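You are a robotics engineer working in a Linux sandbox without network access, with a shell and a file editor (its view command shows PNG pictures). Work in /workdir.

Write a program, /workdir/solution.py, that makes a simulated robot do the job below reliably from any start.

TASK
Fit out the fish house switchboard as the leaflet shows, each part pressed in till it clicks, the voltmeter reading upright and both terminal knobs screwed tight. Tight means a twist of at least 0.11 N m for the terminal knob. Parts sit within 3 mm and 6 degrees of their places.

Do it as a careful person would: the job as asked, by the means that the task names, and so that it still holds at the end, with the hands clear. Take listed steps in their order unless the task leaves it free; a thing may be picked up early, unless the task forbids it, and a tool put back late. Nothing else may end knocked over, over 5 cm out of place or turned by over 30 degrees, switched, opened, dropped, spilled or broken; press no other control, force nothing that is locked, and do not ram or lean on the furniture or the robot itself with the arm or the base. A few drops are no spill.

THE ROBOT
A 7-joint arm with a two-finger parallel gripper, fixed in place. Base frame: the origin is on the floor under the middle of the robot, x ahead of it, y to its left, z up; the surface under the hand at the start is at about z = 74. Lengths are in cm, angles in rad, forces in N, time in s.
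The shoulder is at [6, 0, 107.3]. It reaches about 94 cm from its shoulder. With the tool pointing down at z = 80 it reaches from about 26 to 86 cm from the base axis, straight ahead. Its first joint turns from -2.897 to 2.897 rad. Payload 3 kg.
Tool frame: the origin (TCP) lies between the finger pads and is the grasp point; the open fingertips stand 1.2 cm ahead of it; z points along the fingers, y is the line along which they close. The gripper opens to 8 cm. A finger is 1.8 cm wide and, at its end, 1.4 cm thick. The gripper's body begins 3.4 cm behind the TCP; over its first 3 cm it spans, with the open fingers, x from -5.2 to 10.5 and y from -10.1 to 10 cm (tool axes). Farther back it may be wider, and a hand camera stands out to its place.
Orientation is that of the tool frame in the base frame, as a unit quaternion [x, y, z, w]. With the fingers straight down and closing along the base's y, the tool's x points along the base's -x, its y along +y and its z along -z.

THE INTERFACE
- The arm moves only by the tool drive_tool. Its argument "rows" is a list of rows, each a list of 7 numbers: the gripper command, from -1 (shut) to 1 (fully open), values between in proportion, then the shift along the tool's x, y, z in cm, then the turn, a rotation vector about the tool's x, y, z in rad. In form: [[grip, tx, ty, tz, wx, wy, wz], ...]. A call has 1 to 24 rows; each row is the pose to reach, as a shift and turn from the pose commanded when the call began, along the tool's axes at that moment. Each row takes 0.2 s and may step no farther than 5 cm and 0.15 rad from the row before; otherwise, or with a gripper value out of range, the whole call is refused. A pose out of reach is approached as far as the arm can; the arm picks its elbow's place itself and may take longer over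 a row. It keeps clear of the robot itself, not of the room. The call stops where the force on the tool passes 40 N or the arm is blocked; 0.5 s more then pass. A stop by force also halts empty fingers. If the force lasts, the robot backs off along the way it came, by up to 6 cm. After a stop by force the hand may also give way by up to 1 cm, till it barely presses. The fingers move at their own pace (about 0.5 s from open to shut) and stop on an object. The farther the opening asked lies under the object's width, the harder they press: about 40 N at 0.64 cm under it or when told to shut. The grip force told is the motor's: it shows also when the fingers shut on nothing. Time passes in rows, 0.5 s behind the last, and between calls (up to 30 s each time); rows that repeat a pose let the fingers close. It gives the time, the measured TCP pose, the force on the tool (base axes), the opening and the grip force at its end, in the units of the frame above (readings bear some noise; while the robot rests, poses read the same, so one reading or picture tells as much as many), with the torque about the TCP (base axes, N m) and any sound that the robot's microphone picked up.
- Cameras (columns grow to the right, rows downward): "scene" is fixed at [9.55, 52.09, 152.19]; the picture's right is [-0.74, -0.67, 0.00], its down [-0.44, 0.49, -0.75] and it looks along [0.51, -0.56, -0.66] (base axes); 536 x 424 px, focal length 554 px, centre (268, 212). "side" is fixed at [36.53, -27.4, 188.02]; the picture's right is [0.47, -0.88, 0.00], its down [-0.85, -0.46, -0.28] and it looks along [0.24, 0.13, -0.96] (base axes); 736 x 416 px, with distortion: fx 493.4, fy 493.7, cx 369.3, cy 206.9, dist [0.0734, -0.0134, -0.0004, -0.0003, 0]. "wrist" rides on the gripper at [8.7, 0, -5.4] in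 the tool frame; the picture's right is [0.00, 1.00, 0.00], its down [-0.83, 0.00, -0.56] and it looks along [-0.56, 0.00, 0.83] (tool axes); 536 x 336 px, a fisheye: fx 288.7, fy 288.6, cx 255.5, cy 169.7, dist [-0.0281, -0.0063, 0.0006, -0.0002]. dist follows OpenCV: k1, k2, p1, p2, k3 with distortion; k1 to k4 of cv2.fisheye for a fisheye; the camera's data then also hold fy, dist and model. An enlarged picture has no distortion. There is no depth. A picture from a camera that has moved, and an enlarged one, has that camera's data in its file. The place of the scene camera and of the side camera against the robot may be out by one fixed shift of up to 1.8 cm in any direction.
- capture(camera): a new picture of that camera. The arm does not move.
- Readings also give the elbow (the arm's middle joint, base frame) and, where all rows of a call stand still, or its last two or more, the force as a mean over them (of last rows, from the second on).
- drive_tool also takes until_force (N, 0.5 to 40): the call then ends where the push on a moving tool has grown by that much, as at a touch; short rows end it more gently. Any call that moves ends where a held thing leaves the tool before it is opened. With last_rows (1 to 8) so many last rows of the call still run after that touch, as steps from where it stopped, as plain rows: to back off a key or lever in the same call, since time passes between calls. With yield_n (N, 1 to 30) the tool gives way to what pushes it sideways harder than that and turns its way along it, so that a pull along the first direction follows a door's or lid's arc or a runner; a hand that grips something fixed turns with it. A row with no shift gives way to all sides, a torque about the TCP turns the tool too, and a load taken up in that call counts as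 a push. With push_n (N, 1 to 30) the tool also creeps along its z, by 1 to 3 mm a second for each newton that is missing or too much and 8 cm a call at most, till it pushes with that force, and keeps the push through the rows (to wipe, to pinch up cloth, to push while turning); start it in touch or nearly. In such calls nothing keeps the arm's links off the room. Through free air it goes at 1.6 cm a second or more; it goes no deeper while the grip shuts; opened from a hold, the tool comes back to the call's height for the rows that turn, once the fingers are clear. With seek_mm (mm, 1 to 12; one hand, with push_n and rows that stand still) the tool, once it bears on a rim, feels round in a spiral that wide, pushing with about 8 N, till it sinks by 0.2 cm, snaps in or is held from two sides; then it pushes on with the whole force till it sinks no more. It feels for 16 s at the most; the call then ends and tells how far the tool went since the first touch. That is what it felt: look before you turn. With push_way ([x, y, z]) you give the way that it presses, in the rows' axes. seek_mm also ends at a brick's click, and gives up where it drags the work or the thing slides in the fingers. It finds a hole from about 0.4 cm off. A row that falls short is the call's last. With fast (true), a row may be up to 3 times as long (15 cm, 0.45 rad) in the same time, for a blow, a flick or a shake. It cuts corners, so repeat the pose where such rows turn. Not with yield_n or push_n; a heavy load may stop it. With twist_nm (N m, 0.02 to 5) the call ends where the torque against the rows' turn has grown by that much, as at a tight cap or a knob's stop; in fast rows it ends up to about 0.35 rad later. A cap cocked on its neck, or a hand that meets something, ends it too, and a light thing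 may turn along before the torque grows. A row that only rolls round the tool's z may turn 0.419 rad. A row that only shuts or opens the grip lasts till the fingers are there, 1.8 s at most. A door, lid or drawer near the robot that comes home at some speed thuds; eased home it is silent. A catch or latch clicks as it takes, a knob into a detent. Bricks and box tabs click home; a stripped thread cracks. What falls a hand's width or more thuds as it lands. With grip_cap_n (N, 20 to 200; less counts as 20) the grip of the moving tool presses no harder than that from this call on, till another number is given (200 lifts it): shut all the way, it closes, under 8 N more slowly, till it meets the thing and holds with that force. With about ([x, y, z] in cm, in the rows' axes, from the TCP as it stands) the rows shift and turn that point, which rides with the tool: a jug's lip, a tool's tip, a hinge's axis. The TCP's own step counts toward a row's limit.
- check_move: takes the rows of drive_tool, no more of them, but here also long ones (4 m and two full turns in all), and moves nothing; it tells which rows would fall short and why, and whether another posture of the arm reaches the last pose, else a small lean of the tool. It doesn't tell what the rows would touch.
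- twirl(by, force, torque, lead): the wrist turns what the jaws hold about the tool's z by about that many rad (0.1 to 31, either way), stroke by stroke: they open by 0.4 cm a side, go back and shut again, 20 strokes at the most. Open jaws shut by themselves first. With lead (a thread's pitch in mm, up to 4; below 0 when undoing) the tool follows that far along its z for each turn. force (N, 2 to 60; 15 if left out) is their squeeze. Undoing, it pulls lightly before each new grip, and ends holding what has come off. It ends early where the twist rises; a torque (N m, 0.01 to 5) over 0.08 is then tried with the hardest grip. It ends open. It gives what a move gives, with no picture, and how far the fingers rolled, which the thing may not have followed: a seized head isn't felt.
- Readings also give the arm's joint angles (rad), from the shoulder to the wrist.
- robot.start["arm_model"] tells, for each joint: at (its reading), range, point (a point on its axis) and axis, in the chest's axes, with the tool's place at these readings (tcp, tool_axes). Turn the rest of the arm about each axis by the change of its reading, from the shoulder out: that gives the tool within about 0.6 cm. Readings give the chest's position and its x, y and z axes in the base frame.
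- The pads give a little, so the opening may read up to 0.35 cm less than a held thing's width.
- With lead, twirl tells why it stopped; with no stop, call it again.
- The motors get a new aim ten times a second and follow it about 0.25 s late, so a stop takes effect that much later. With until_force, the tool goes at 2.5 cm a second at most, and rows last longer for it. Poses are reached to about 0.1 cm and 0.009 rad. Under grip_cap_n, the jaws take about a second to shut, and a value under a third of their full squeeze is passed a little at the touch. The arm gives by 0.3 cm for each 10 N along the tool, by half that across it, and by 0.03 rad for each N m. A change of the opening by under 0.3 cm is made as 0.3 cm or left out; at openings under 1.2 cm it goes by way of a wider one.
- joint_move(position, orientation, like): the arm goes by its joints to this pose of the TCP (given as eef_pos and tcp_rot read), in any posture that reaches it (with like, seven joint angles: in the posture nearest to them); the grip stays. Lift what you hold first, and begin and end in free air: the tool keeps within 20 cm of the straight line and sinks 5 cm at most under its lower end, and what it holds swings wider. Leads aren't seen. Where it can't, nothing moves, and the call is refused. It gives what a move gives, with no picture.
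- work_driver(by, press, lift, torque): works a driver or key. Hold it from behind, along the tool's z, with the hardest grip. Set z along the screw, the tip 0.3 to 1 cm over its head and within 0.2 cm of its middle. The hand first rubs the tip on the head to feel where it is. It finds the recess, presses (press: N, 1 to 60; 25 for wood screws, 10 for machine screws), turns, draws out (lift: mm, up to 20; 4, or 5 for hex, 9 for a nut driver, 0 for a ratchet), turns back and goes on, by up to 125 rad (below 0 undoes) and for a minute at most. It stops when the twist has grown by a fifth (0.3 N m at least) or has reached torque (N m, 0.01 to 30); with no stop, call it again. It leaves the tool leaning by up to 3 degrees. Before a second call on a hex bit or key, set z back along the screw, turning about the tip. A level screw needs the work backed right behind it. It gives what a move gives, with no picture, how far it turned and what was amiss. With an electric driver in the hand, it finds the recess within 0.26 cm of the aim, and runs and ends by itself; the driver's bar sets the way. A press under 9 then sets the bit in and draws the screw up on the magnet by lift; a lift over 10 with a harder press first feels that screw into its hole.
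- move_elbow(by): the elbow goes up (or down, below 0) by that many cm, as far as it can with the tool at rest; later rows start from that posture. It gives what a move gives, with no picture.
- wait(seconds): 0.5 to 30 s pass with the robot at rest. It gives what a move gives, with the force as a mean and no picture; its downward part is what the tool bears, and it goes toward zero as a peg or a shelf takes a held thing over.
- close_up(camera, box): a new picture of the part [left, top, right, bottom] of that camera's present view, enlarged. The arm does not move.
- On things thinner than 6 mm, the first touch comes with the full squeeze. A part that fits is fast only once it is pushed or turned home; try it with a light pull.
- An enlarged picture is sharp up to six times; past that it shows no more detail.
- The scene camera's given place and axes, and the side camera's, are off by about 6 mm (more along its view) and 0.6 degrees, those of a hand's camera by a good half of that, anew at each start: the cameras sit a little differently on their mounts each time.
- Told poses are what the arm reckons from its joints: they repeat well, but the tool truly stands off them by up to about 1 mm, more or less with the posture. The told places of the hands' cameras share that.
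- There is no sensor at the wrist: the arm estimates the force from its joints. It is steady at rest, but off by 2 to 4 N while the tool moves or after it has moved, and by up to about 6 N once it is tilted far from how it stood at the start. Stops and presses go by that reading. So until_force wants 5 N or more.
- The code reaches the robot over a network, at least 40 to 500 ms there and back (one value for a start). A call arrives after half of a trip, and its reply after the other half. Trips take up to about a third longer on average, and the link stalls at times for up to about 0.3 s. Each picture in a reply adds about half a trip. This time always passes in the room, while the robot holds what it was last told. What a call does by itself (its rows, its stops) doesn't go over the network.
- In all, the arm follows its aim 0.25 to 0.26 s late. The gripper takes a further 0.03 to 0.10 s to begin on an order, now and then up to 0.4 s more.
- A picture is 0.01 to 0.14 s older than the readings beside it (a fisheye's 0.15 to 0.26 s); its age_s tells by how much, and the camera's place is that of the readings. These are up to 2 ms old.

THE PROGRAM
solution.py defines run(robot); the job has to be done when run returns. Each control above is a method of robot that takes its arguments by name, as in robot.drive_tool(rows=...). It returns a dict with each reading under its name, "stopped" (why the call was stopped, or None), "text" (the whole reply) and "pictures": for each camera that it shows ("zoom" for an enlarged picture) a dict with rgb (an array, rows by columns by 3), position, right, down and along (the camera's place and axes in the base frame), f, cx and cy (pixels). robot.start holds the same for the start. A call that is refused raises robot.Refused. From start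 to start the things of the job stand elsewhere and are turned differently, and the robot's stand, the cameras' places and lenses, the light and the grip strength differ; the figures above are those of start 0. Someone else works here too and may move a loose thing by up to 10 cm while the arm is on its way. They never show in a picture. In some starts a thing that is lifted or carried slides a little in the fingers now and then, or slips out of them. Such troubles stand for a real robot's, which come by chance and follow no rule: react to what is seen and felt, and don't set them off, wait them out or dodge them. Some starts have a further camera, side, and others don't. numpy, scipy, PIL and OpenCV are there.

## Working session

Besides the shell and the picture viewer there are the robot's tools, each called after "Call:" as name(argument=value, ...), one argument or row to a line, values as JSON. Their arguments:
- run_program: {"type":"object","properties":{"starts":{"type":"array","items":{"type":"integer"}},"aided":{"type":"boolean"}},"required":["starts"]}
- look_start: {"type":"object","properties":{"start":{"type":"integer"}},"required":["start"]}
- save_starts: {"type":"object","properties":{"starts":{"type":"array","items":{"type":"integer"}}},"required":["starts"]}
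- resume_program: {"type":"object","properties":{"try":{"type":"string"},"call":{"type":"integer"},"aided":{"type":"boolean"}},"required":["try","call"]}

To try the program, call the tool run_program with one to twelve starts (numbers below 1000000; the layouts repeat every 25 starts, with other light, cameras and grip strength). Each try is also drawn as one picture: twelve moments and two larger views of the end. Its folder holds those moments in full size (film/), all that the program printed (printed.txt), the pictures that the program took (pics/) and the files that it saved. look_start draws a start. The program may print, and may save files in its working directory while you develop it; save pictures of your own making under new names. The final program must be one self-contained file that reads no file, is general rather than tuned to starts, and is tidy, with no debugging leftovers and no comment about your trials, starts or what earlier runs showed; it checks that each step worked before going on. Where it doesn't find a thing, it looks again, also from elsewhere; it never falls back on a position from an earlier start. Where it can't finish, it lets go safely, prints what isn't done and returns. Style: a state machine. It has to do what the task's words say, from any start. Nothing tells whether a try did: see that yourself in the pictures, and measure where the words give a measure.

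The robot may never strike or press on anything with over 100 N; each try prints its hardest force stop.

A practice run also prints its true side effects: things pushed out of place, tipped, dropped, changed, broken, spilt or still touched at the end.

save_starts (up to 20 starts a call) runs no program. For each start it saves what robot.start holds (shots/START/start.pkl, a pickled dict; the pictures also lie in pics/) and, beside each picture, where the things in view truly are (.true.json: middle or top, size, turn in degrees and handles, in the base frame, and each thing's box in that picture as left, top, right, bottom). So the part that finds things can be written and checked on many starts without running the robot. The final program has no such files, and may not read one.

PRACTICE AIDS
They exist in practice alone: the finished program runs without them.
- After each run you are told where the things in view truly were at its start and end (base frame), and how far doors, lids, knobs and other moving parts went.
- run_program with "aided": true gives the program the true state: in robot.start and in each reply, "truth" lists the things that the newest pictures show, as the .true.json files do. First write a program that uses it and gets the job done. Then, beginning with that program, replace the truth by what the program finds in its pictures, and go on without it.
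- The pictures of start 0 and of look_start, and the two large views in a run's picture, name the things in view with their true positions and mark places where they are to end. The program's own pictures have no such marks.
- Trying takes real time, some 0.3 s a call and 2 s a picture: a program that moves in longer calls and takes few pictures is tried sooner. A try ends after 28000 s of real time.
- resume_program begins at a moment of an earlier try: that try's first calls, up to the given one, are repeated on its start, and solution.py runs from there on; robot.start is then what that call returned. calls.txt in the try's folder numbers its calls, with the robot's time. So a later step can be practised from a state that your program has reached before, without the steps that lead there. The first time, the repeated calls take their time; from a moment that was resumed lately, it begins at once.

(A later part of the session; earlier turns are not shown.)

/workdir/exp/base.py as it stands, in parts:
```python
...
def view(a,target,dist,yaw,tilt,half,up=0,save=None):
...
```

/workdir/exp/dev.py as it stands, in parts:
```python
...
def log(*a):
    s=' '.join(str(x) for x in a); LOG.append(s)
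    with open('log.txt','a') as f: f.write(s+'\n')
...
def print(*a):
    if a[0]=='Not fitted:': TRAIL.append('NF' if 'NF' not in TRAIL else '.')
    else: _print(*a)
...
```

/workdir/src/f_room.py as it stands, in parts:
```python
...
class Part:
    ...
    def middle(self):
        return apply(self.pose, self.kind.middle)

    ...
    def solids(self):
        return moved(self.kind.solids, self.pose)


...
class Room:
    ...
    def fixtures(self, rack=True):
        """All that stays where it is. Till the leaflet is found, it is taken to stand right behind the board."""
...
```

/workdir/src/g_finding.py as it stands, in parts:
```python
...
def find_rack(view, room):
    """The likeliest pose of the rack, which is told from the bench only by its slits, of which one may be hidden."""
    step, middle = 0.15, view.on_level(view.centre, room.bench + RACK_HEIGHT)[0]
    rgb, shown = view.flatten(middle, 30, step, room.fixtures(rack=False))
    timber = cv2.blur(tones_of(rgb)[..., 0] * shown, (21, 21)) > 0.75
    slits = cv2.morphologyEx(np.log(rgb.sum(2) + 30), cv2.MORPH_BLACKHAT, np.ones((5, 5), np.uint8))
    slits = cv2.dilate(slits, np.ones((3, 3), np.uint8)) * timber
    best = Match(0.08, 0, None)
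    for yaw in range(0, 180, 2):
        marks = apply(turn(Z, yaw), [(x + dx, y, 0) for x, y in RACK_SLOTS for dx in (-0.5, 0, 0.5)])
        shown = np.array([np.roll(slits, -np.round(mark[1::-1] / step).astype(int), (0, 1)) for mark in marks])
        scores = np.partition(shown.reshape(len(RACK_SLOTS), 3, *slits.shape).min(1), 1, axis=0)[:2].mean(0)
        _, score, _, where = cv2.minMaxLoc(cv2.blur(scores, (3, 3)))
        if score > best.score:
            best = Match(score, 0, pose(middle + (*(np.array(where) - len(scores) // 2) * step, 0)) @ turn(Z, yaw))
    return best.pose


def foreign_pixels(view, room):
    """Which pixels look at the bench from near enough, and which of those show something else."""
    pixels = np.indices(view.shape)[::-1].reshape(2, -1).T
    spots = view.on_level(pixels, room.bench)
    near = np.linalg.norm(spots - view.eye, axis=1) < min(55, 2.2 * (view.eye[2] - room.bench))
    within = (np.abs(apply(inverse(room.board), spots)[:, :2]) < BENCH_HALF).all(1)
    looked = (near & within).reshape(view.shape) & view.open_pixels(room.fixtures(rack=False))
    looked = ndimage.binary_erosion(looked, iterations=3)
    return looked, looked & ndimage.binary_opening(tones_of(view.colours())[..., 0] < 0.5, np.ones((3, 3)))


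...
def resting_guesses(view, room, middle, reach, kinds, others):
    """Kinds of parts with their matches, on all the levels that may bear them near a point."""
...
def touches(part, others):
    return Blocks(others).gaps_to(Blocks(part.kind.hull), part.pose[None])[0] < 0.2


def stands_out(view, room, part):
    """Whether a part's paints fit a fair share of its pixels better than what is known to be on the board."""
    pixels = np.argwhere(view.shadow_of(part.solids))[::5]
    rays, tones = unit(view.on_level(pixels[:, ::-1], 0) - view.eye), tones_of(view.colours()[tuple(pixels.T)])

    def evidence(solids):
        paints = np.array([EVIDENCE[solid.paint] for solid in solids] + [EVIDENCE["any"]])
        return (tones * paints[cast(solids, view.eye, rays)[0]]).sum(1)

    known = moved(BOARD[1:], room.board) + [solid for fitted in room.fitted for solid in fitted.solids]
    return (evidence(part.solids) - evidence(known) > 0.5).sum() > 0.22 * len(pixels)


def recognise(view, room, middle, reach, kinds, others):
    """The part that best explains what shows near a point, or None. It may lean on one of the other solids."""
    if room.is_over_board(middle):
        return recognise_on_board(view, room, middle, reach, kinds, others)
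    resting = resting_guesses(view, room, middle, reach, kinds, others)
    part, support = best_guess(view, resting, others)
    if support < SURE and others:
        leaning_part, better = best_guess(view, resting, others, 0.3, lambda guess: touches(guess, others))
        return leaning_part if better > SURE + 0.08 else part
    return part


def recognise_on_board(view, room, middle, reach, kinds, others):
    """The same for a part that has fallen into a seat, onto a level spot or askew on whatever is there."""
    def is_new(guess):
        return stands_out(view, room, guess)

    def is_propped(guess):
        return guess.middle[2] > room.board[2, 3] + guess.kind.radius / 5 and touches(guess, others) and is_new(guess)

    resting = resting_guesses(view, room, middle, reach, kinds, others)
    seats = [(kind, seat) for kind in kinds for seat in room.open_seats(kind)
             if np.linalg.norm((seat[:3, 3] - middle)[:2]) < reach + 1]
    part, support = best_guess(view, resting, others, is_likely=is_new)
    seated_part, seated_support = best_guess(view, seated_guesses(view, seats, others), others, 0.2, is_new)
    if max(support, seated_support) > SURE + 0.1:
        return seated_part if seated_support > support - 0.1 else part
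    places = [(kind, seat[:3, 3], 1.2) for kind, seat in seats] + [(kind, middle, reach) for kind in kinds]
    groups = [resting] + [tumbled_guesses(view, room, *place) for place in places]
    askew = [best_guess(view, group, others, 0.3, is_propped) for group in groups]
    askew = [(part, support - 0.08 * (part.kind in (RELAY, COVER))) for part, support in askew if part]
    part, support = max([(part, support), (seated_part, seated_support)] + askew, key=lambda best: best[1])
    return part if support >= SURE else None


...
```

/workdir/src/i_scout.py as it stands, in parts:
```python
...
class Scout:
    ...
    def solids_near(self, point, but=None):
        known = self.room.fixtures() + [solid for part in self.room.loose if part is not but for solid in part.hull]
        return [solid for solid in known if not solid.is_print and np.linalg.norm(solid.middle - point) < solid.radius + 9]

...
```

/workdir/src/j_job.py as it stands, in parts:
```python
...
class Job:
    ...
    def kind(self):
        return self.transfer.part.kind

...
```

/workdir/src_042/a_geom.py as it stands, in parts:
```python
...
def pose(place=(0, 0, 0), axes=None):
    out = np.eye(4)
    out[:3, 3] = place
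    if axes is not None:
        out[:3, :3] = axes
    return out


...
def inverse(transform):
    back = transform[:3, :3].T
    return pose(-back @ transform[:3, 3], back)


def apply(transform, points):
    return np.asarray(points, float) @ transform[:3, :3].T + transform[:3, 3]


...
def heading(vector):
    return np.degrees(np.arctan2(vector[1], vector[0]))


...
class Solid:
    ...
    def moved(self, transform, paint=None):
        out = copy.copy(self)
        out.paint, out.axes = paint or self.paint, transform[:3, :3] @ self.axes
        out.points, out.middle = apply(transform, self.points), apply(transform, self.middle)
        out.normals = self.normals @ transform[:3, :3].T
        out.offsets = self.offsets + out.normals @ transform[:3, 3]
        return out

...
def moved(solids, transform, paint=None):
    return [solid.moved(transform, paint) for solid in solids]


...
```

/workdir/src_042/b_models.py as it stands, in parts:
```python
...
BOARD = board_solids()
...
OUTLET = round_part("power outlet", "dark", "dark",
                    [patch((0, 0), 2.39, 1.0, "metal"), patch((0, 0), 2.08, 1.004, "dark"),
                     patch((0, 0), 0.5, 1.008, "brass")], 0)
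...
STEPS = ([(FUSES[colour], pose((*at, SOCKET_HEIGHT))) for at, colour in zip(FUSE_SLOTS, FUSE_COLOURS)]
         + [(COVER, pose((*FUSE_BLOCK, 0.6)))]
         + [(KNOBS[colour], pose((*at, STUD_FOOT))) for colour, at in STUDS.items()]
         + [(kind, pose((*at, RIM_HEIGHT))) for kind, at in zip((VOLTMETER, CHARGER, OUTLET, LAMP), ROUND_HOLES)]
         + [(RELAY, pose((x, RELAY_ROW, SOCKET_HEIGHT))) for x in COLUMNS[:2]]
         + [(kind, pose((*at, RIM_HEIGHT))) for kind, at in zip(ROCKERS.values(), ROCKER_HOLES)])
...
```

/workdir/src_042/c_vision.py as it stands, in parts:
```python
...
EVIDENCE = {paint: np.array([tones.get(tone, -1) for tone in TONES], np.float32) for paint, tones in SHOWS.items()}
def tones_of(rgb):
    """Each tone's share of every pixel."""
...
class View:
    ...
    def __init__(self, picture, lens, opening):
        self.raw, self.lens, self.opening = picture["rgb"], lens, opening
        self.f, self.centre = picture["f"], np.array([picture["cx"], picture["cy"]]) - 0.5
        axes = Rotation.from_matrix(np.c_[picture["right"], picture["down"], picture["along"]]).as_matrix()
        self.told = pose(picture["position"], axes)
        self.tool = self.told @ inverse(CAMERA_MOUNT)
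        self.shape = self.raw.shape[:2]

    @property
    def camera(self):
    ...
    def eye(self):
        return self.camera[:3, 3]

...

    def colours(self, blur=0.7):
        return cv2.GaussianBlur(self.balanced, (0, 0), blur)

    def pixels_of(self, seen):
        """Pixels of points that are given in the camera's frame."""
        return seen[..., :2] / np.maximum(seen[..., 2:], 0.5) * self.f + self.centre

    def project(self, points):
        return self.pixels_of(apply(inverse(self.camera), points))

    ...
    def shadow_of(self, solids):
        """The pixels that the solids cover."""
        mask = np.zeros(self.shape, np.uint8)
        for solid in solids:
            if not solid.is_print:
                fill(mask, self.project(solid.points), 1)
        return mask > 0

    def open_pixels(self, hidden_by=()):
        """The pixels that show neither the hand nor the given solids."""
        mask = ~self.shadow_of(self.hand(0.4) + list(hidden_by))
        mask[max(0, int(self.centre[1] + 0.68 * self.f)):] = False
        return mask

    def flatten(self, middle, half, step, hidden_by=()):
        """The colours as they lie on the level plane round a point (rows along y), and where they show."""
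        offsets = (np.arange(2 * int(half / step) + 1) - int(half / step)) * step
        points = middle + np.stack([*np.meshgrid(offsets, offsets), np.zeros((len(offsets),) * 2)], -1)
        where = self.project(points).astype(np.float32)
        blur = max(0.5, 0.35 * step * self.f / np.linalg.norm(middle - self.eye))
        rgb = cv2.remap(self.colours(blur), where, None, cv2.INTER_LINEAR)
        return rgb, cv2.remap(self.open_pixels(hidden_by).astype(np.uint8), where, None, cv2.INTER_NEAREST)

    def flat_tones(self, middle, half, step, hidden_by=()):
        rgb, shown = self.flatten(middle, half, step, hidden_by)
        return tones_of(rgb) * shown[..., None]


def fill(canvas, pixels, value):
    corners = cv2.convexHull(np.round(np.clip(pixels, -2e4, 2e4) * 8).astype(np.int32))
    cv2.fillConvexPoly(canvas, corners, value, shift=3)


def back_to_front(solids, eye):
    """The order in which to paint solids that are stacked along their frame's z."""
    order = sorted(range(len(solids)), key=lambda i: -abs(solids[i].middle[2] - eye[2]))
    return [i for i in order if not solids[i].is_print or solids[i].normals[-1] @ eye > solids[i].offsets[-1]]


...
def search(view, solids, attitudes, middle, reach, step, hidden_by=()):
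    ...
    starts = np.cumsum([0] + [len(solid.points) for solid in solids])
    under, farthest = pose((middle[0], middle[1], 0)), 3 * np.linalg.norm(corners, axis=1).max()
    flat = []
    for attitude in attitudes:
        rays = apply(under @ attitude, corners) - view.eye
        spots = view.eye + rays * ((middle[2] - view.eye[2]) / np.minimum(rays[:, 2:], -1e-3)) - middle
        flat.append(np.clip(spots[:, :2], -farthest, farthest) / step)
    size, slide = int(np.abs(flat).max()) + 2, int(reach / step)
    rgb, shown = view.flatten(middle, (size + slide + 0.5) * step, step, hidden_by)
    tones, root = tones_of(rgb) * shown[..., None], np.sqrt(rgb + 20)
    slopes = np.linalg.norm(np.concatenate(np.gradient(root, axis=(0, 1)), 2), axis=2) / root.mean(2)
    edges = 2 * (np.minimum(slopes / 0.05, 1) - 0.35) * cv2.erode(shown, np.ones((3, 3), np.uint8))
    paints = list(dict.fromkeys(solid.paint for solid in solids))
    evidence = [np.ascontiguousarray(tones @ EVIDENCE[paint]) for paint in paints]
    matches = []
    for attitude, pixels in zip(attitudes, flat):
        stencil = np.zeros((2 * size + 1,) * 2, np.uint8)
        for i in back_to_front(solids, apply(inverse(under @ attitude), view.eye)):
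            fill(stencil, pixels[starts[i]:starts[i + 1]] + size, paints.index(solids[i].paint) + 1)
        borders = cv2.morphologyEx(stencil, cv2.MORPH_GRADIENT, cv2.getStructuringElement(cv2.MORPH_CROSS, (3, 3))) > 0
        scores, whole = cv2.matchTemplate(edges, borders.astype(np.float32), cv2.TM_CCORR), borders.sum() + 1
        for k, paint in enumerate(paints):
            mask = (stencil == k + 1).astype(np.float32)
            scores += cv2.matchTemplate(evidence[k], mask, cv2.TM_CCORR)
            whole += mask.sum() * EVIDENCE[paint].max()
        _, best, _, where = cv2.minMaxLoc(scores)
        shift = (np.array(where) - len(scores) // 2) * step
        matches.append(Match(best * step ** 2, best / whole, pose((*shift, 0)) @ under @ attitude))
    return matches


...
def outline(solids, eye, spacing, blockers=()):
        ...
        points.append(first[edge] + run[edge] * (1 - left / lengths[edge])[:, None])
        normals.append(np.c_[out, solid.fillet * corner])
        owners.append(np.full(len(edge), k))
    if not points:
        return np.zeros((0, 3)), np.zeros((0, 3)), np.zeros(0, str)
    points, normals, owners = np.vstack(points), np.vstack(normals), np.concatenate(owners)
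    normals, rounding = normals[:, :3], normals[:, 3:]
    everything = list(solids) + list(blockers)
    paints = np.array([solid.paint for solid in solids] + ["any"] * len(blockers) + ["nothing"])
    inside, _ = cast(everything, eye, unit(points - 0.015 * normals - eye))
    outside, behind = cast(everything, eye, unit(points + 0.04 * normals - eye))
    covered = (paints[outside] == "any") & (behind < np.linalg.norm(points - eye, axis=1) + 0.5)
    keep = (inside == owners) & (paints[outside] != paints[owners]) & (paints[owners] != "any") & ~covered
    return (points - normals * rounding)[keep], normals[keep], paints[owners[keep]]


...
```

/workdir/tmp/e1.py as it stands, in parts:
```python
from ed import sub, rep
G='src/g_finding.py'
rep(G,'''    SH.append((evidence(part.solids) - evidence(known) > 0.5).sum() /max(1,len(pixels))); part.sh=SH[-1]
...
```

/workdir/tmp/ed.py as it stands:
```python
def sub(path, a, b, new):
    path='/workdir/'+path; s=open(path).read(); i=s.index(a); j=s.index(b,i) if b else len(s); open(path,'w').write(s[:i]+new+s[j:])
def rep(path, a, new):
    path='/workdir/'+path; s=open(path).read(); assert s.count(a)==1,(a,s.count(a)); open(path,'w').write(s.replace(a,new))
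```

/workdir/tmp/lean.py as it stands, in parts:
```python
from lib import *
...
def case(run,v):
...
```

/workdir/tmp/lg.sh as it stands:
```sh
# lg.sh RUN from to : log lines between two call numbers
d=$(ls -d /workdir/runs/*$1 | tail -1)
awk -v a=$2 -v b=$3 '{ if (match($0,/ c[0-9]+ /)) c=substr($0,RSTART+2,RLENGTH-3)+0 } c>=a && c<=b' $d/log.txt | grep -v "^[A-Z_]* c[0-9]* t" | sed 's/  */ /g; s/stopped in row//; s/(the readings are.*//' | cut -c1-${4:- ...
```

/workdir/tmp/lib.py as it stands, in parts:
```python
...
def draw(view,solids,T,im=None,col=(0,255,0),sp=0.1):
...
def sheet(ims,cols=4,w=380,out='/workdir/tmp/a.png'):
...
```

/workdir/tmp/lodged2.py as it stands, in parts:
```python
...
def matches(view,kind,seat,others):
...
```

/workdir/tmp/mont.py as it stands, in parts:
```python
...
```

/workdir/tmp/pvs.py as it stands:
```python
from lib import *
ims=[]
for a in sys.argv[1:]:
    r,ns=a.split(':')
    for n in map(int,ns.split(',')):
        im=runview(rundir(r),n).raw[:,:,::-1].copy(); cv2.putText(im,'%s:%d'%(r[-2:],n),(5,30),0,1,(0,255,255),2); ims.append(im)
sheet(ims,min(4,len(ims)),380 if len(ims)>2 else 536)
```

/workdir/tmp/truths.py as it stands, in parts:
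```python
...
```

```bash
cd /workdir && sed -n 1,65p src/b_models.py; sed -n 112,204p src/b_models.py
```

```text
# ---------------------------------------------------------------- the things

# The board's frame lies in the middle of its top, x to the right and y up as its print reads.
BOARD_SIZE, BOARD_HEIGHT = (30.0, 19.0), 4.2
COLUMNS, ROUND_ROW, RELAY_ROW, ROCKER_ROW = (-11.5, -5.8, -0.1), 5.8, 0.0, -6.0
FUSE_BLOCK = (9.3, -3.0)
FUSE_SLOTS = [(FUSE_BLOCK[0] + dx, FUSE_BLOCK[1] + dy) for dy in (2.6, 0, -2.6) for dx in (-1.25, 1.25)]
FUSE_COLOURS = ("red", "yellow", "blue", "red", "yellow", "blue")
STUDS = {"red": (6.8, 6.2), "dark": (11.8, 6.2)}
RIM_HEIGHT, SOCKET_HEIGHT, STUD_FOOT, STUD_TOP = 0.2, 1.4, 0.8, 1.7
ROUND_HOLES = [(x, ROUND_ROW) for x in COLUMNS] + [(COLUMNS[2], RELAY_ROW)]
ROCKER_HOLES = [(x, ROCKER_ROW) for x in COLUMNS]
FOUR = [(a, b) for a in (-1, 1) for b in (-1, 1)]


def board_solids():
    solids = [box((0, 0), BOARD_SIZE, -BOARD_HEIGHT, 0, "grey")]
    solids += [box((side * 16.1, 0), (2.2, 3.0), -BOARD_HEIGHT, 0.7 - BOARD_HEIGHT, "any") for side in (-1, 1)]
    solids += [lathe(at, [(2.0, 0), (2.0, RIM_HEIGHT)], "dark") for at in ROUND_HOLES]
    solids += [box(at, (2.9, 3.9), 0, RIM_HEIGHT, "dark") for at in ROCKER_HOLES]
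    for x in COLUMNS[:2]:
        solids.append(box((x, RELAY_ROW), (3.4, 3.4), 0, SOCKET_HEIGHT, "slate"))
        solids += [patch((x + 0.8 * a, RELAY_ROW + 0.8 * b), (0.97, 0.38), SOCKET_HEIGHT, "recess") for a, b in FOUR]
    solids += [box(FUSE_BLOCK, (5.0, 7.8), 0, 0.38, "dark"), box(FUSE_BLOCK, (5.0, 7.8), 0.38, SOCKET_HEIGHT, "white")]
    for (x, y), colour in zip(FUSE_SLOTS, FUSE_COLOURS):
        solids.append(patch((x, y), (1.7, 0.33), SOCKET_HEIGHT, "recess"))
        solids.append(patch((x + np.sign(x - FUSE_BLOCK[0]) * 2.75, y), (1.6, 1.2), 0, colour + " print"))
    for colour, at in STUDS.items():
        solids.append(lathe(at, [(1.09, 0), (1.09, STUD_FOOT - 0.1), (0.99, STUD_FOOT)], colour))
        solids.append(patch(at, 1.2, STUD_FOOT, "brass"))
        solids.append(lathe(at, [(0.3, STUD_FOOT), (0.3, STUD_TOP)], "any", 12))
    return solids


BOARD = board_solids()

# The rack's frame lies in the middle of its top.
RACK_SIZE, RACK_HEIGHT = (12.8, 7.2), 1.8
RACK_SLOTS = [(x, y) for y in (-1.8, 1.8) for x in (-4.2, 0, 4.2)]
RACK = ([box((0, 0), RACK_SIZE, -RACK_HEIGHT, 0, "timber")]
        + [patch(at, (1.64, 0.17), 0, "slit") for at in RACK_SLOTS])

# The leaflet's frame lies in the middle of its foot, on the bench, y pointing away from its reader.
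LEAFLET_SIZE, LEAFLET_LEAN = (42.0, 30.0), 28.0
LEAFLET = [box((0, LEAFLET_SIZE[1] / 2), LEAFLET_SIZE, -0.3, 0, "paper").moved(turn(X, 90 - LEAFLET_LEAN))]
LEAFLET_FOOT = ([box((0, 6), (LEAFLET_SIZE[0], 12), -0.3, 0, "paper").moved(turn(X, 90 - LEAFLET_LEAN))]
                + [box((0, -1.5), (LEAFLET_SIZE[0] + 6, 3), -0.1, 0, "bench")]
                + [box((side * 22.5, 3), (3, 6), -0.1, 0, "bench") for side in (-1, 1)])
EASEL = [box((0, (y + 15) / 2), (LEAFLET_SIZE[0], 15 - y), 0, 1.88 * y, "any") for y in (3, 6, 9, 12)]

# The board is screwed to the middle of its bench. The walls and the shelf keep to these bounds round it.
BENCH_HALF = (68.0, 40.0)
WALLS = [box((0, 60), (400, 40), -80, 100, "any"), box((88, 0), (40, 400), -80, 100, "any"),
         box((0, 51), (400, 40), 31, 100, "any")]


@dataclass(frozen=True, eq=False)
class Grip:
    """A way to hold a part: the line along which the jaws close, the spot, the width there, and if it bears a push."""
    axis: np.ndarray
    height: float
    width: float
    firm: bool = True



UPSIDE_DOWN = turn(X, 180)


def fuse(colour):
    solids = [box((0, 0), (1.85, 0.46), 0, 1.02, colour, 0.04), box((0, 0), (1.9, 0.5), 1.02, 1.23, colour, 0.04)]
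    solids += [blade((side * 0.465, 0), 0.52, 0.65, 0.065) for side in (-1, 1)]
    return Kind(colour + " fuse", "fuse", colour, solids, [Grip(X, 1.0, 1.88, False), Grip(Y, 0.55, 0.48)],
                [turn(X, 89), turn(Y, 90), UPSIDE_DOWN], 180, 0.65, 0.38)


def relay():
    solids = [box((0, 0), (2.8, 2.8), 0, 2.5, "ivory", 0.12)]
    solids += [blade((0.8 * a, 0.8 * b), 0.63, 1.1, 0.08) for a, b in FOUR]
    solids += [patch((0, side * 1.05), (2.5, 0.2), 2.5, "ink") for side in (-1, 1)]
    grips = [Grip(axis, height, 2.8, firm) for axis in (X, Y) for height, firm in ((1.3, True), (2.1, False))]
    return Kind("relay", "relay", "pale", solids, grips, [turn(Y, 90), turn(X, 90), UPSIDE_DOWN], 180, 1.1, 0.5)


def rocker(colour):
    solids = [box((0, 0), (2.0, 3.02), -1.98, 0, "dark", 0.17), box((0, 0), (2.44, 3.47), 0, 0.9, colour, 0.1)]
    for side in (-1, 1):
        wedge = [(0, 0.9), (side * 1.34, 0.9), (side * 1.34, 1.29), (0, 1.05)]
        solids.append(prism(wedge, -0.96, 0.96, colour).moved(turn(Z, 90) @ turn(X, 90)))
    return Kind(colour + " rocker", "rocker", colour, solids, [Grip(X, 0.5, 2.44), Grip(Y, 0.5, 3.47)],
                [turn(Y, 82.8), turn(X, 82.8), UPSIDE_DOWN], 180, 2.0, 0.7)


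def round_part(name, colour, head_paint, face, repeat):
    solids = [lathe((0, 0), [(1.23, -2.6), (1.41, -2.42), (1.41, 0)], "dark"),
              lathe((0, 0), [(1.8, 0), (1.8, 0.88), (1.68, 1.0)], head_paint)] + face
    lying = [turn(Y, 81.1)] + ([UPSIDE_DOWN] if name != "lamp" else [])
    return Kind(name, "round", colour, solids, all_round(0.5, 3.6), lying, repeat, 2.6, 0.15)


def dial():
    pivot = pose((0, -0.19, 0))
    marks = [patch((0, 0), 3.0, 1.0, "white"),
             prism([(-0.11, -1.18), (0.11, -1.18), (0.21, -0.37), (-0.21, -0.37)], 1.004, 1.008, "ink")]
    marks += [patch((0, 1.22), (0.08, 0.27), 1.004, "ink").moved(pivot @ turn(Z, a)) for a in (-61, -30, 0, 30, 61)]
    return marks + [patch((0, 0.58), (0.09, 1.16), 1.008, "red print").moved(pivot @ turn(Z, 69))]


def knob(colour):
    solids = [lathe((0, 0), [(0.985, 0), (0.985, 1.58), (0.81, 1.79)], colour)]
    name = "red knob" if colour == "red" else "black knob"
    return Kind(name, "knob", colour, solids, all_round(0.85, 2.0), [turn(Y, 90), UPSIDE_DOWN], 0, 0.9, 0.58)


FUSES = {colour: fuse(colour) for colour in ("red", "yellow", "blue")}
ROCKERS = {colour: rocker(colour) for colour in ("green", "blue", "red")}
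KNOBS = {colour: knob(colour) for colour in STUDS}
RELAY = relay()
COVER = Kind("fuse cover", "cover", "pale",
             [box((0, 0), (5.66, 8.45), 0, 2.4, "clear", 0.05), patch((0, 0), (2.8, 1.0), 2.4, "white")],
             [Grip(X, 1.35, 5.66)], [turn(Y, 90), turn(X, 90), UPSIDE_DOWN], 180, 0.8, 0.15)
VOLTMETER = round_part("voltmeter", "pale", "chrome", dial(), 360)
CHARGER = round_part("USB charger", "blue", "blue",
                     [patch((0, side * 0.45), (1.27, 0.48), 1.0, "ink") for side in (-1, 1)], 180)
OUTLET = round_part("power outlet", "dark", "dark",
                    [patch((0, 0), 2.39, 1.0, "metal"), patch((0, 0), 2.08, 1.004, "dark"),
                     patch((0, 0), 0.5, 1.008, "brass")], 0)
LAMP = round_part("lamp", "orange", "orange",
                  [lathe((0, 0), [(1.5 * np.cos(a), 1.0 + 1.12 * np.sin(a)) for a in np.radians([0, 20, 40, 60, 78])],
                         "orange", 24)], 0)

# The leaflet's steps in their order: each part with its place on the board.
STEPS = ([(FUSES[colour], pose((*at, SOCKET_HEIGHT))) for at, colour in zip(FUSE_SLOTS, FUSE_COLOURS)]
         + [(COVER, pose((*FUSE_BLOCK, 0.6)))]
         + [(KNOBS[colour], pose((*at, STUD_FOOT))) for colour, at in STUDS.items()]
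         + [(kind, pose((*at, RIM_HEIGHT))) for kind, at in zip((VOLTMETER, CHARGER, OUTLET, LAMP), ROUND_HOLES)]
         + [(RELAY, pose((x, RELAY_ROW, SOCKET_HEIGHT))) for x in COLUMNS[:2]]
         + [(kind, pose((*at, RIM_HEIGHT))) for kind, at in zip(ROCKERS.values(), ROCKER_HOLES)])
KINDS = list(dict.fromkeys(kind for kind, _ in STEPS))

# The hand, in the tool's frame.
FULL_OPENING, TIP, PAD_HALF, LONGEST_SLIDE = 8.0, 1.2, 0.9, 2.0
CAMERA_MOUNT = pose((8.66, 0, -5.32)) @ turn(Y, -34.16) @ turn(Z, 90)
HAND_BODY = [box((0, 0), (4.0, 20.2), -6.5, -3.4, "any"), box((0, 0), (6.2, 20.4), -12.0, -6.5, "any"),
             box((-4.0, 0), (2.5, 3.6), -9.8, -4.6, "any"), box((0, 0), (9.0, 9.0), -26.0, -12.0, "any"),
             box((0, 0), (2.7, 2.7), -2.6, -0.15, "any").moved(CAMERA_MOUNT),
             box((0, 0), (8.0, 1.8), -0.8, 0.8, "any").moved(pose((5.8, 0, -9.0)) @ turn(Y, -30))]


def fingers(opening, grown=0.0):
    solids = []
    for side in (-1, 1):
        for inner, outer, half, back, front in ((0, 1.45, PAD_HALF, -0.9, TIP), (0.7, 2.7, 1.05, -3.4, -0.9)):
            solids.append(box((0, side * (opening + inner + outer) / 2), np.add((2 * half, outer - inner), 2 * grown),
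                              back - grown, front + grown, "any"))
    return solids
```

```bash
cd /workdir/tmp && cp -r ../src ../src_043 && (FIRST=3 OMP_NUM_THREADS=1 timeout 550 python tumb.py > tumb_before.txt; cat tumb_before.txt | cut -c1-110) && python - <<'E'
from ed import sub, rep
rep('src/c_vision.py',"""    paints = np.array([solid.paint for solid in solids] + ["any"] * len(blockers) + ["nothing"])
""","""    paints = np.array([solid.paint for solid in everything] + ["nothing"])
""")
rep('src/c_vision.py',"""    covered = (paints[outside] == "any") & (behind < np.linalg.norm(points - eye, axis=1) + 0.5)
""","""    covered = ((outside >= len(solids)) | (paints[outside] == "any")) & (behind < np.linalg.norm(points - eye, axis=1) + 0.5)
""")
E
grep -n "def cast" -A22 ../src/a_geom.py
```

```text
0 168 voltmeter off [-1.16 -0.95] (array([ 0.02, -0.03,  0.21]), 61) 8.0
0 209 voltmeter off [-1.16 -0.95] (array([-0.05,  0.03,  0.72]), 64) 8.1
0 309 voltmeter off [-1.16 -0.95] (array([-0.02,  0.02,  0.7 ]), 64) 7.9
1 467 USB charger off [-0.66  4.05] (array([0.07, 0.01, 0.15]), 55) 3.6
1 469 USB charger off [-0.66 -5.95] (array([ 0.08, -0.12,  0.18]), 55) 4.9
1 515 USB charger off [-0.66  4.05] (array([ 0.05, -0.03,  0.1 ]), 55) 3.7
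1 517 USB charger off [-0.66 -5.95] (array([ 0.06, -0.14,  0.18]), 55) 4.7
2 827 red rocker off [ 1.84 -0.05] (array([0.14, 0.02, 0.65]), 36) 3.7
2 864 red rocker off [ 1.84 -0.05] (array([0.17, 0.02, 0.68]), 36) 4.0
2 974 red rocker off [ 1.84 -0.05] (array([ 0.16, -0.05,  0.73]), 36) 4.1
3 81 voltmeter off [-0.77 -1.16] (array([ 0.55, -0.19,  0.47]), 63) 7.8
3 123 voltmeter off [-0.77 -1.16] (array([ 0.52, -0.22,  0.42]), 63) 7.9
3 199 voltmeter off [-0.77 -1.16] (array([ 0.5 , -0.22,  0.47]), 63) 7.9
3 270 voltmeter off [-0.77 -1.16] (array([ 0.56, -0.18,  0.44]), 63) 7.8
4 302 power outlet off [-1.17  0.54] (array([0.11, 0.05, 0.14]), 54) 6.2
4 383 power outlet off [-1.17  0.54] (array([ 0.09, -0.06, -0.24]), 53) 6.1
4 458 power outlet off [-1.17  0.54] (array([ 0.09, -0.05, -0.25]), 53) 6.1
5 155 red rocker off [ 1.14 -1.28] (array([0.  , 0.1 , 0.36]), 10) 0.6
5 218 red rocker off [ 1.14 -1.28] (array([-0.02, -0.04,  0.37]), 4) 0.6
6 167 lamp off [-0.07 -2.8 ] (array([-0.1 , -0.06,  0.1 ]), 114) 1.8
6 214 lamp off [-0.07 -2.8 ] (array([-0.11, -0.05,  0.11]), 113) 1.8
6 271 lamp off [-0.07 -2.8 ] (array([-0.12, -0.05,  0.08]), 114) 1.8
6 338 lamp off [-0.07 -2.8 ] (array([-0.09, -0.05,  0.08]), 113) 1.8
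156:def cast(solids, origin, rays):
157-    """For each ray, the index of the first solid that it meets (or -1) and the distance."""
158-    depths = np.array([solid.hit(origin, rays) for solid in solids])
159-    depth = depths.min(0)
160-    return np.where(np.isfinite(depth), depths.argmin(0), -1), depth
161-
162-
163-FAR = 3.0
164-
165-
166-class Blocks:
167-    """The boxes round some solids, for telling how near other boxes come to them."""
168-
169-    def __init__(self, solids, grown=0.0):
170-        solids = [solid for solid in solids if not solid.is_print]
171-        low, high = (np.array([end(solid.points @ solid.axes, 0) for solid in solids]) for end in (np.min, np.max))
172-        self.axes, self.middles = np.array([solid.axes for solid in solids]), (low + high) / 2
173-        self.halves = (high - low) / 2 + grown
174-        self.poses = poses_from((self.axes @ self.middles[:, :, None])[:, :, 0], self.axes)
175-
176-    def gaps(self, poses, halves):
177-        """For each row of boxes, a lower bound of its distance from the nearest block, FAR at the most."""
178-        count, each = poses.shape[:2]
```

```bash
cd /workdir/tmp && python - <<'E'
from ed import sub, rep
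rep('src/c_vision.py',"""        self.shape = self.raw.shape[:2]
""","""        self.shape = self.raw.shape[:2]
        self.accounted = np.zeros(self.shape, np.float32)
""")
rep('src/c_vision.py',"""    def colours(self, blur=0.7):
        return cv2.GaussianBlur(self.balanced, (0, 0), blur)
""","""    def colours(self, blur=0.7):
        return cv2.GaussianBlur(self.balanced, (0, 0), blur)

    @cached_property
    def tones(self):
        return tones_of(self.colours())
""")
rep('src/c_vision.py',"""    def open_pixels(self, hidden_by=()):""","""    def evidence_for(self, solids, place):
        \"\"\"How well each pixel speaks for the paint of a shape that covers it.\"\"\"
        stencil = np.zeros(self.shape, np.uint8)
        for i in back_to_front(solids, apply(inverse(place), self.eye)):
            fill(stencil, self.project(apply(place, solids[i].points)), i + 1)
        return (self.tones * np.array([EVIDENCE["any"]] + [EVIDENCE[solid.paint] for solid in solids])[stencil]).sum(2)

    def open_pixels(self, hidden_by=()):""")
sub('src/c_vision.py',"    def flatten(self","def fill(canvas","""    def flatten(self, middle, half, step, hidden_by=()):
        \"\"\"The colours as they lie on the level plane round a point (rows along y), where they show,
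        and how far known things account for them.\"\"\"
        offsets = (np.arange(2 * int(half / step) + 1) - int(half / step)) * step
        points = middle + np.stack([*np.meshgrid(offsets, offsets), np.zeros((len(offsets),) * 2)], -1)
        where = self.project(points).astype(np.float32)
        blur = max(0.5, 0.35 * step * self.f / np.linalg.norm(middle - self.eye))
        rgb = cv2.remap(self.colours(blur), where, None, cv2.INTER_LINEAR)
        masks = self.open_pixels(hidden_by).astype(np.uint8), np.maximum(self.accounted, 0)
        return rgb, *(cv2.remap(mask, where, None, cv2.INTER_NEAREST) for mask in masks)

    def flat_tones(self, middle, half, step, hidden_by=()):
        rgb, shown, accounted = self.flatten(middle, half, step, hidden_by)
        return tones_of(rgb) * (shown * (1 - accounted))[..., None]


""")
rep('src/c_vision.py',"""    rgb, shown = view.flatten(middle, (size + slide + 0.5) * step, step, hidden_by)
""","""    rgb, shown, accounted = view.flatten(middle, (size + slide + 0.5) * step, step, hidden_by)
""")
rep('src/c_vision.py',"""    evidence = [np.ascontiguousarray(tones @ EVIDENCE[paint]) for paint in paints]
""","""    evidence = [tones @ EVIDENCE[paint] for paint in paints]
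    evidence = [np.ascontiguousarray(plain - accounted * np.maximum(plain, 0)) for plain in evidence]
""")
rep('src/c_vision.py',"""        shift = (np.array(where) - len(scores) // 2) * step
        matches.append(""","""        whole -= min(whole / 2, accounted[where[1]:, where[0]:][:len(stencil), :len(stencil)][stencil > 0].sum())
        shift = (np.array(where) - len(scores) // 2) * step
        matches.append(""")
rep('src/g_finding.py',"    rgb, shown = view.flatten(middle, 30, step, room.fixtures(rack=False))","    rgb, shown, _ = view.flatten(middle, 30, step, room.fixtures(rack=False))")
rep('src/g_finding.py',"tones_of(view.colours())[..., 0] < 0.5","view.tones[..., 0] < 0.5")
sub('src/g_finding.py',"def stands_out(","def recognise(view",'''def novelty(view, part):
    """The share of a part's pixels that its paints fit better than those of the things that are known to be there."""
    gains = view.evidence_for(part.kind.solids, part.pose) - view.accounted
    covered = view.shadow_of(part.solids)
    return (gains[covered] > 0.5).sum() / (covered.sum() + 1)


''')
sub('src/g_finding.py',"def recognise_on_board(","    resting = resting_guesses(view, room, middle, reach, kinds, others)\n    seats",'''def recognise_on_board(view, room, middle, reach, kinds, others):
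    """The same for a part that has fallen into a seat, onto a level spot or askew on whatever is there."""
    def is_new(guess):
        return novelty(view, guess) > (0.05 if guess.kind is OUTLET and guess.slant < 25 else 0.22)

    def is_propped(guess):
        return guess.middle[2] > room.board[2, 3] + guess.kind.radius / 5 and touches(guess, others) and is_new(guess)

    known = moved(BOARD[1:], room.board) + [solid for fitted in room.fitted for solid in fitted.solids]
    view.accounted = view.evidence_for(known, np.eye(4))
''')
E
cat > dbg1.py <<'E'
from lean import *
import lib
def pd(p): return '%s %s sl%.0f'%(p.kind.name,p.middle,p.slant)
_bg=lib.best_guess
def best_guess(view,g,*a,**k):
    o=_bg(view,g,*a,**k); print('  guesses',len(g),'top %.1f'%max([m.score for _,m in g]+[0]),'->',o[0] and pd(o[0]),'%.2f'%o[1],o[0] and 'nov %.2f'%novelty(view,o[0])); return o
lib.best_guess=best_guess
ims=[]
for a in sys.argv[2:]:
  r,ns=a.split(':')
  for v in map(int,ns.split(',')):
    V,j,p,h=case(r,v); room=j.room; kinds=[eval(sys.argv[1])]
    room.open_seats=lambda k:[room.board@s for o,s in STEPS if o.family==k.family and not any(np.linalg.norm((f.pose-room.board@s)[:3,3])<1 for f in room.fitted)]
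    print('=====',r,v)
    part=recognise(V,room,p,6 if h==8 else max(1.5,0.7*(h-1.5)),kinds,j.scout.solids_near(p)); im=V.raw[:,:,::-1].copy()
    print('->',part and pd(part))
    if part: draw(V,part.kind.solids,part.pose,im)
    ims.append(im)
sheet(ims,min(4,len(ims)),380)
E
FIRST=3 OMP_NUM_THREADS=1 python dbg1.py OUTLET 043_start62:121 043_start66:126 043_start57:178 043_start69:112 | cut -c1-150
```

```text
===== 043_start62 121
  guesses 4 top 6.3 -> None 0.00 None
  guesses 2 top 6.3 -> power outlet [69.71 -1.93 77.68] sl0 1.00 nov 0.12
-> power outlet [69.71 -1.93 77.68] sl0
===== 043_start66 126
  guesses 2 top 5.8 -> None 0.00 None
  guesses 1 top 6.1 -> power outlet [69.88 -2.07 77.69] sl5 1.00 nov 0.12
-> power outlet [69.88 -2.07 77.69] sl5
===== 043_start57 178
  guesses 6 top 10.8 -> power outlet [71.67 -0.7  79.83] sl81 0.57 nov 0.73
  guesses 2 top 4.4 -> None 0.00 None
  guesses 6 top 10.8 -> power outlet [71.67 -0.73 79.67] sl88 1.00 nov 0.74
  guesses 18 top 12.0 -> None 0.00 None
  guesses 4 top 8.3 -> None 0.00 None
  guesses 18 top 13.6 -> power outlet [71.67 -0.73 79.67] sl88 0.98 nov 0.74
-> power outlet [71.67 -0.73 79.67] sl88
===== 043_start69 112
  guesses 4 top 6.3 -> None 0.00 None
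  guesses 1 top 6.4 -> power outlet [75.   28.2  77.75] sl4 0.99 nov 0.13
-> power outlet [75.   28.2  77.75] sl4
```

View /workdir/tmp/a.png

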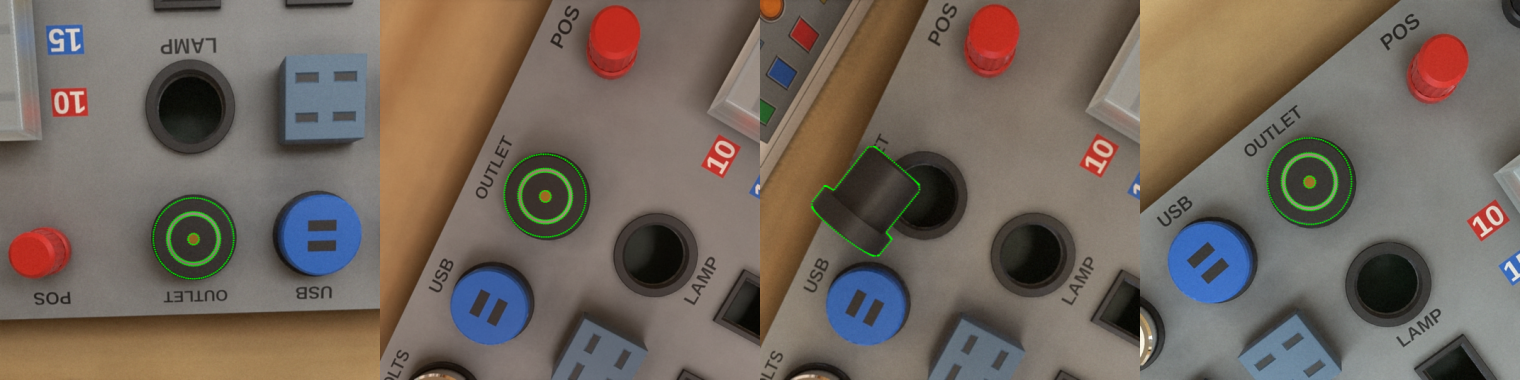

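```bash
cd /workdir/tmp; (FIRST=3 OMP_NUM_THREADS=1 timeout 550 python tumb.py > tumb_after.txt; cat tumb_after.txt | cut -c1-110); sh lg.sh 043_start53 375 470 150 | grep -E "DROP|look|recogn|>>" | head -40
```

```text
0 168 voltmeter off [-1.16 -0.95] (array([ 0.02, -0.04,  0.11]), 61) 6.9
0 209 voltmeter off [-1.16 -0.95] (array([-0.01, -0.06,  0.05]), 61) 6.4
0 309 voltmeter off [-1.16 -0.95] (array([ 0.02, -0.05,  0.12]), 61) 6.4
1 467 USB charger off [-0.66  4.05] (array([ 0.05, -0.01,  0.02]), 54) 3.4
1 469 USB charger off [-0.66 -5.95] (array([ 0.08, -0.11,  0.14]), 55) 4.2
1 515 USB charger off [-0.66  4.05] (array([ 0.04, -0.05,  0.05]), 55) 3.3
1 517 USB charger off [-0.66 -5.95] (array([ 0.05, -0.12,  0.12]), 55) 4.2
2 827 red rocker off [ 1.84 -0.05] (array([0.14, 0.03, 0.64]), 36) 3.3
2 864 red rocker off [ 1.84 -0.05] (array([0.17, 0.02, 0.67]), 36) 3.6
2 974 red rocker off [ 1.84 -0.05] (array([ 0.16, -0.  ,  0.69]), 36) 3.7
3 81 voltmeter off [-0.77 -1.16] (array([ 0.56, -0.22,  0.38]), 63) 6.5
3 123 voltmeter off [-0.77 -1.16] (array([ 0.53, -0.27,  0.23]), 62) 6.5
3 199 voltmeter off [-0.77 -1.16] (array([ 0.53, -0.26,  0.25]), 62) 6.9
3 270 voltmeter off [-0.77 -1.16] (array([ 0.57, -0.21,  0.32]), 62) 7.3
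4 302 power outlet off [-1.17  0.54] (array([ 0.12, -0.01, -0.24]), 53) 4.2
4 383 power outlet off [-1.17  0.54] (array([ 0.09, -0.06, -0.24]), 53) 3.9
4 458 power outlet off [-1.17  0.54] (array([ 0.09, -0.06, -0.28]), 53) 3.9
5 155 red rocker off [ 1.14 -1.28] (array([0.  , 0.1 , 0.36]), 10) 0.7
5 218 red rocker off [ 1.14 -1.28] (array([-0.02, -0.04,  0.37]), 4) 0.7
6 167 lamp off [-0.07 -2.8 ] (array([-0.1 , -0.06,  0.1 ]), 114) 1.9
6 214 lamp off [-0.07 -2.8 ] (array([-0.11, -0.05,  0.11]), 113) 2.1
6 271 lamp off [-0.07 -2.8 ] (array([-0.12, -0.05,  0.08]), 114) 2.0
6 338 lamp off [-0.07 -2.8 ] (array([-0.09, -0.05,  0.08]), 113) 2.1
 DROP c381 voltmeter [69.83 24.55 85.92] 
 c385 look v70
 c386 look v71 [74.43 16.02 74.99] 3
 recognise at [74.43 16.02 74.99] -> None
 c387 look v72 [74.6 19.06 74.99] 3
 recognise at [74.6 19.06 74.99] -> None
 c390 look v73
 c391 look v74 [74.8 18.85 74.99] 3
 recognise at [74.8 18.85 74.99] -> None
 c392 look v75 [68.53 23.03 78.2 ] 8
 recognise at [68.53 23.03 78.2 ] -> None
 c395 look v76
 c396 look v77 [59.53 23.02 78.19] 8
 recognise at [59.53 23.02 78.19] -> None
 c399 look v78
 c400 look v79 [68.53 13.03 78.2 ] 8
 recognise at [68.53 13.03 78.2 ] -> None
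 c403 look v80
 c406 look v81
 c407 look v82 [74.62 14.11 74.99] 3
 recognise at [74.62 14.11 74.99] -> None
 c410 look v83
 c413 look v84
 c414 look v85 [ 54.97 -13.99 75.78] 9
 c417 look v86
 c418 look v87 [74.67 13.56 74.99] 3.0065597151194274
 recognise at [74.67 13.56 74.99] -> None
 c421 look v88
 c422 look v89 [74.12 0.1 74.99] 3
 recognise at [74.12 0.1 74.99] -> None
 c423 look v90 [74.12 3.21 74.99] 3
 recognise at [74.12 3.21 74.99] -> None
 c426 look v91
 c427 look v92 [74.15 0.17 74.99] 3.1936415168431793
 recognise at [74.15 0.17 74.99] -> None
 c428 look v93 [84.99 30.1 74.99] 5.440705435527322
 recognise at [84.99 30.1 74.99] -> None
 c429 look v94 [74.12 4.72 74.99] 3.947213612477801
 recognise at [74.12 4.72 74.99] -> None
 c432 look v95
```

```bash
cd /workdir/tmp && (FIRST=3 OMP_NUM_THREADS=1 nohup python tfp.py 041_start51 041_start57 043_start62 043_start53 > tfp_after.txt 2>&1 &) ; python - <<'E'
import re,numpy as np
L=open('../runs/043_start53/log.txt').read()
for m in re.finditer(r'c(\d+) look v(\d+) \[(.*?)\] (\S+)\n(.*)\n',L):
    p=np.array(m[3].split(),float)
    if int(m[1])>380 and np.linalg.norm(p[:2]-(61.2,35.7))<5: print(m[1],m[2],p,m[4][:4],m[5][-30:])
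E
FIRST=3 python pvs.py 043_start53:70,73,76,78; cp a.png b.png
```

```text
1056 313 [60.9  36.89 74.99] 3.74 at [60.9  36.89 74.99] -> None
1060 315 [61.04 36.88 74.99] 3.74 at [61.04 36.88 74.99] -> None
1139 324 [60.75 36.69 74.99] 3.54 at [60.75 36.69 74.99] -> None
1143 326 [60.98 36.38 74.99] 3.70 at [60.98 36.38 74.99] -> None
1257 338 [61.01 36.47 74.99] 3.74 at [61.01 36.47 74.99] -> None
1262 341 [60.96 36.45 74.99] 3.71 at [60.96 36.45 74.99] -> None
```

View /workdir/tmp/b.png

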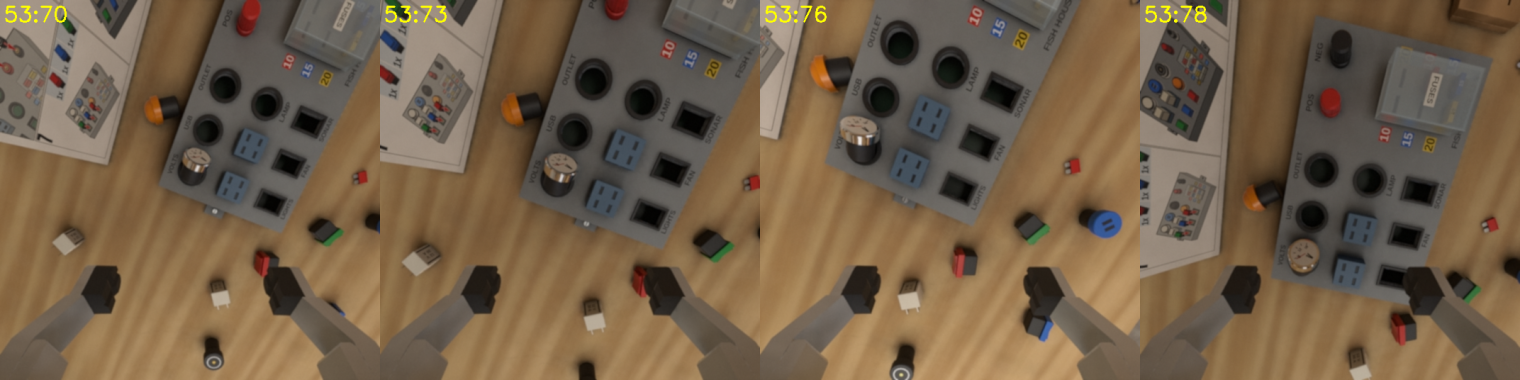

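```bash
cd /workdir/tmp && python - <<'E'
import re,numpy as np
L=open('../runs/043_start53/log.txt').read()
for m in re.finditer(r'c(\d+) look v(\d+) \[(.*?)\] (\S+)\n(.*)\n',L):
    p=np.array(m[3].split(),float)
    if 380<int(m[1])<830 and np.linalg.norm(p[:2]-(69.8,24.5))<7: print(m[1],m[2],p,m[4][:4],m[5][-30:])
E
FIRST=3 OMP_NUM_THREADS=1 python dbg1.py VOLTMETER 043_start53:75 | cut -c1-150
```

```text
392 75 [68.53 23.03 78.2 ] 8 at [68.53 23.03 78.2 ] -> None
447 102 [74.37 19.99 74.99] 3.95 at [74.37 19.99 74.99] -> None
507 130 [68.53 23.03 78.2 ] 8 at [68.53 23.03 78.2 ] -> None
609 181 [74.51 20.72 74.99] 5.13 at [74.51 20.72 74.99] -> None
613 183 [74.36 20.37 74.99] 4.46 at [74.36 20.37 74.99] -> None
677 215 [68.53 23.03 78.2 ] 8 at [68.53 23.03 78.2 ] -> None
733 240 [74.48 20.64 74.99] 4.63 at [74.48 20.64 74.99] -> None
737 242 [74.37 20.05 74.99] 3.33 at [74.37 20.05 74.99] -> None
800 273 [68.53 23.03 78.2 ] 8 at [68.53 23.03 78.2 ] -> None
===== 043_start53 75
  guesses 2 top 10.9 -> None 0.00 None
  guesses 0 top 0.0 -> None 0.00 None
  guesses 2 top 10.9 -> None 0.00 None
  guesses 9 top 13.1 -> voltmeter [69.88 23.93 79.73] sl55 0.72 nov 0.42
  guesses 16 top 9.9 -> None 0.00 None
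  guesses 9 top 13.5 -> None 0.00 None
-> None
```

View /workdir/tmp/a.png

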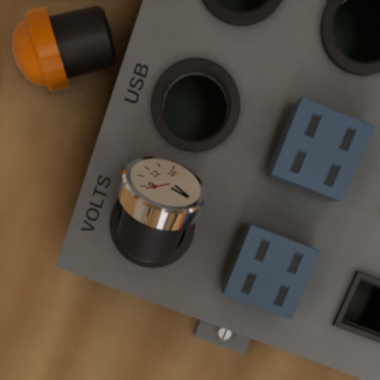

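```bash
cd /workdir/tmp && cat > dbg2.py <<'E'
from lean import *
import lib
def pd(p): return '%s sl%.0f y%.0f'%(p.middle,p.slant,heading(p.pose[:3,2]))
ims=[]
_settle=lib.settle
def settle(*a):
    o=_settle(*a); P=Part(a[1],o[0])
    if o[1]>0.55 and len(ims)<24:
        print(len(ims),pd(Part(a[1],a[2])),'->',pd(P),'%.2f'%o[1],'touch',touches(P,a[5]),'nov %.2f'%novelty(a[0],P))
        im=draw(a[0],a[1].solids,o[0],draw(a[0],a[1].solids,a[2],col=(0,0,255))); q=np.clip(a[0].project(P.middle).astype(int),110,426); ims.append(im[q[1]-110:q[1]+110,q[0]-110:q[0]+110])
    return o
lib.settle=settle
r,v=sys.argv[2].split(':'); V,j,p,h=case(r,int(v)); room=j.room; kinds=[eval(sys.argv[1])]
room.open_seats=lambda k:[room.board@s for o,s in STEPS if o.family==k.family and not any(np.linalg.norm((f.pose-room.board@s)[:3,3])<1 for f in room.fitted)]
part=recognise(V,room,p,6 if h==8 else max(1.5,0.7*(h-1.5)),kinds,j.scout.solids_near(p))
sheet(ims,6,250)
E
FIRST=3 OMP_NUM_THREADS=1 python dbg2.py VOLTMETER 043_start53:75 | cut -c1-150; cat tfp_after.txt
```

```text
0 [70.19 23.42 79.29] sl35 y-100 -> [69.96 23.79 78.63] sl47 y-90 0.61 touch True nov 0.48
1 [69.95 24.03 79.29] sl60 y-90 -> [69.96 23.8  78.72] sl48 y-90 0.59 touch True nov 0.48
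2 [69.95 24.03 80.29] sl60 y-90 -> [69.88 23.93 79.73] sl55 y-91 0.72 touch True nov 0.42
53
```

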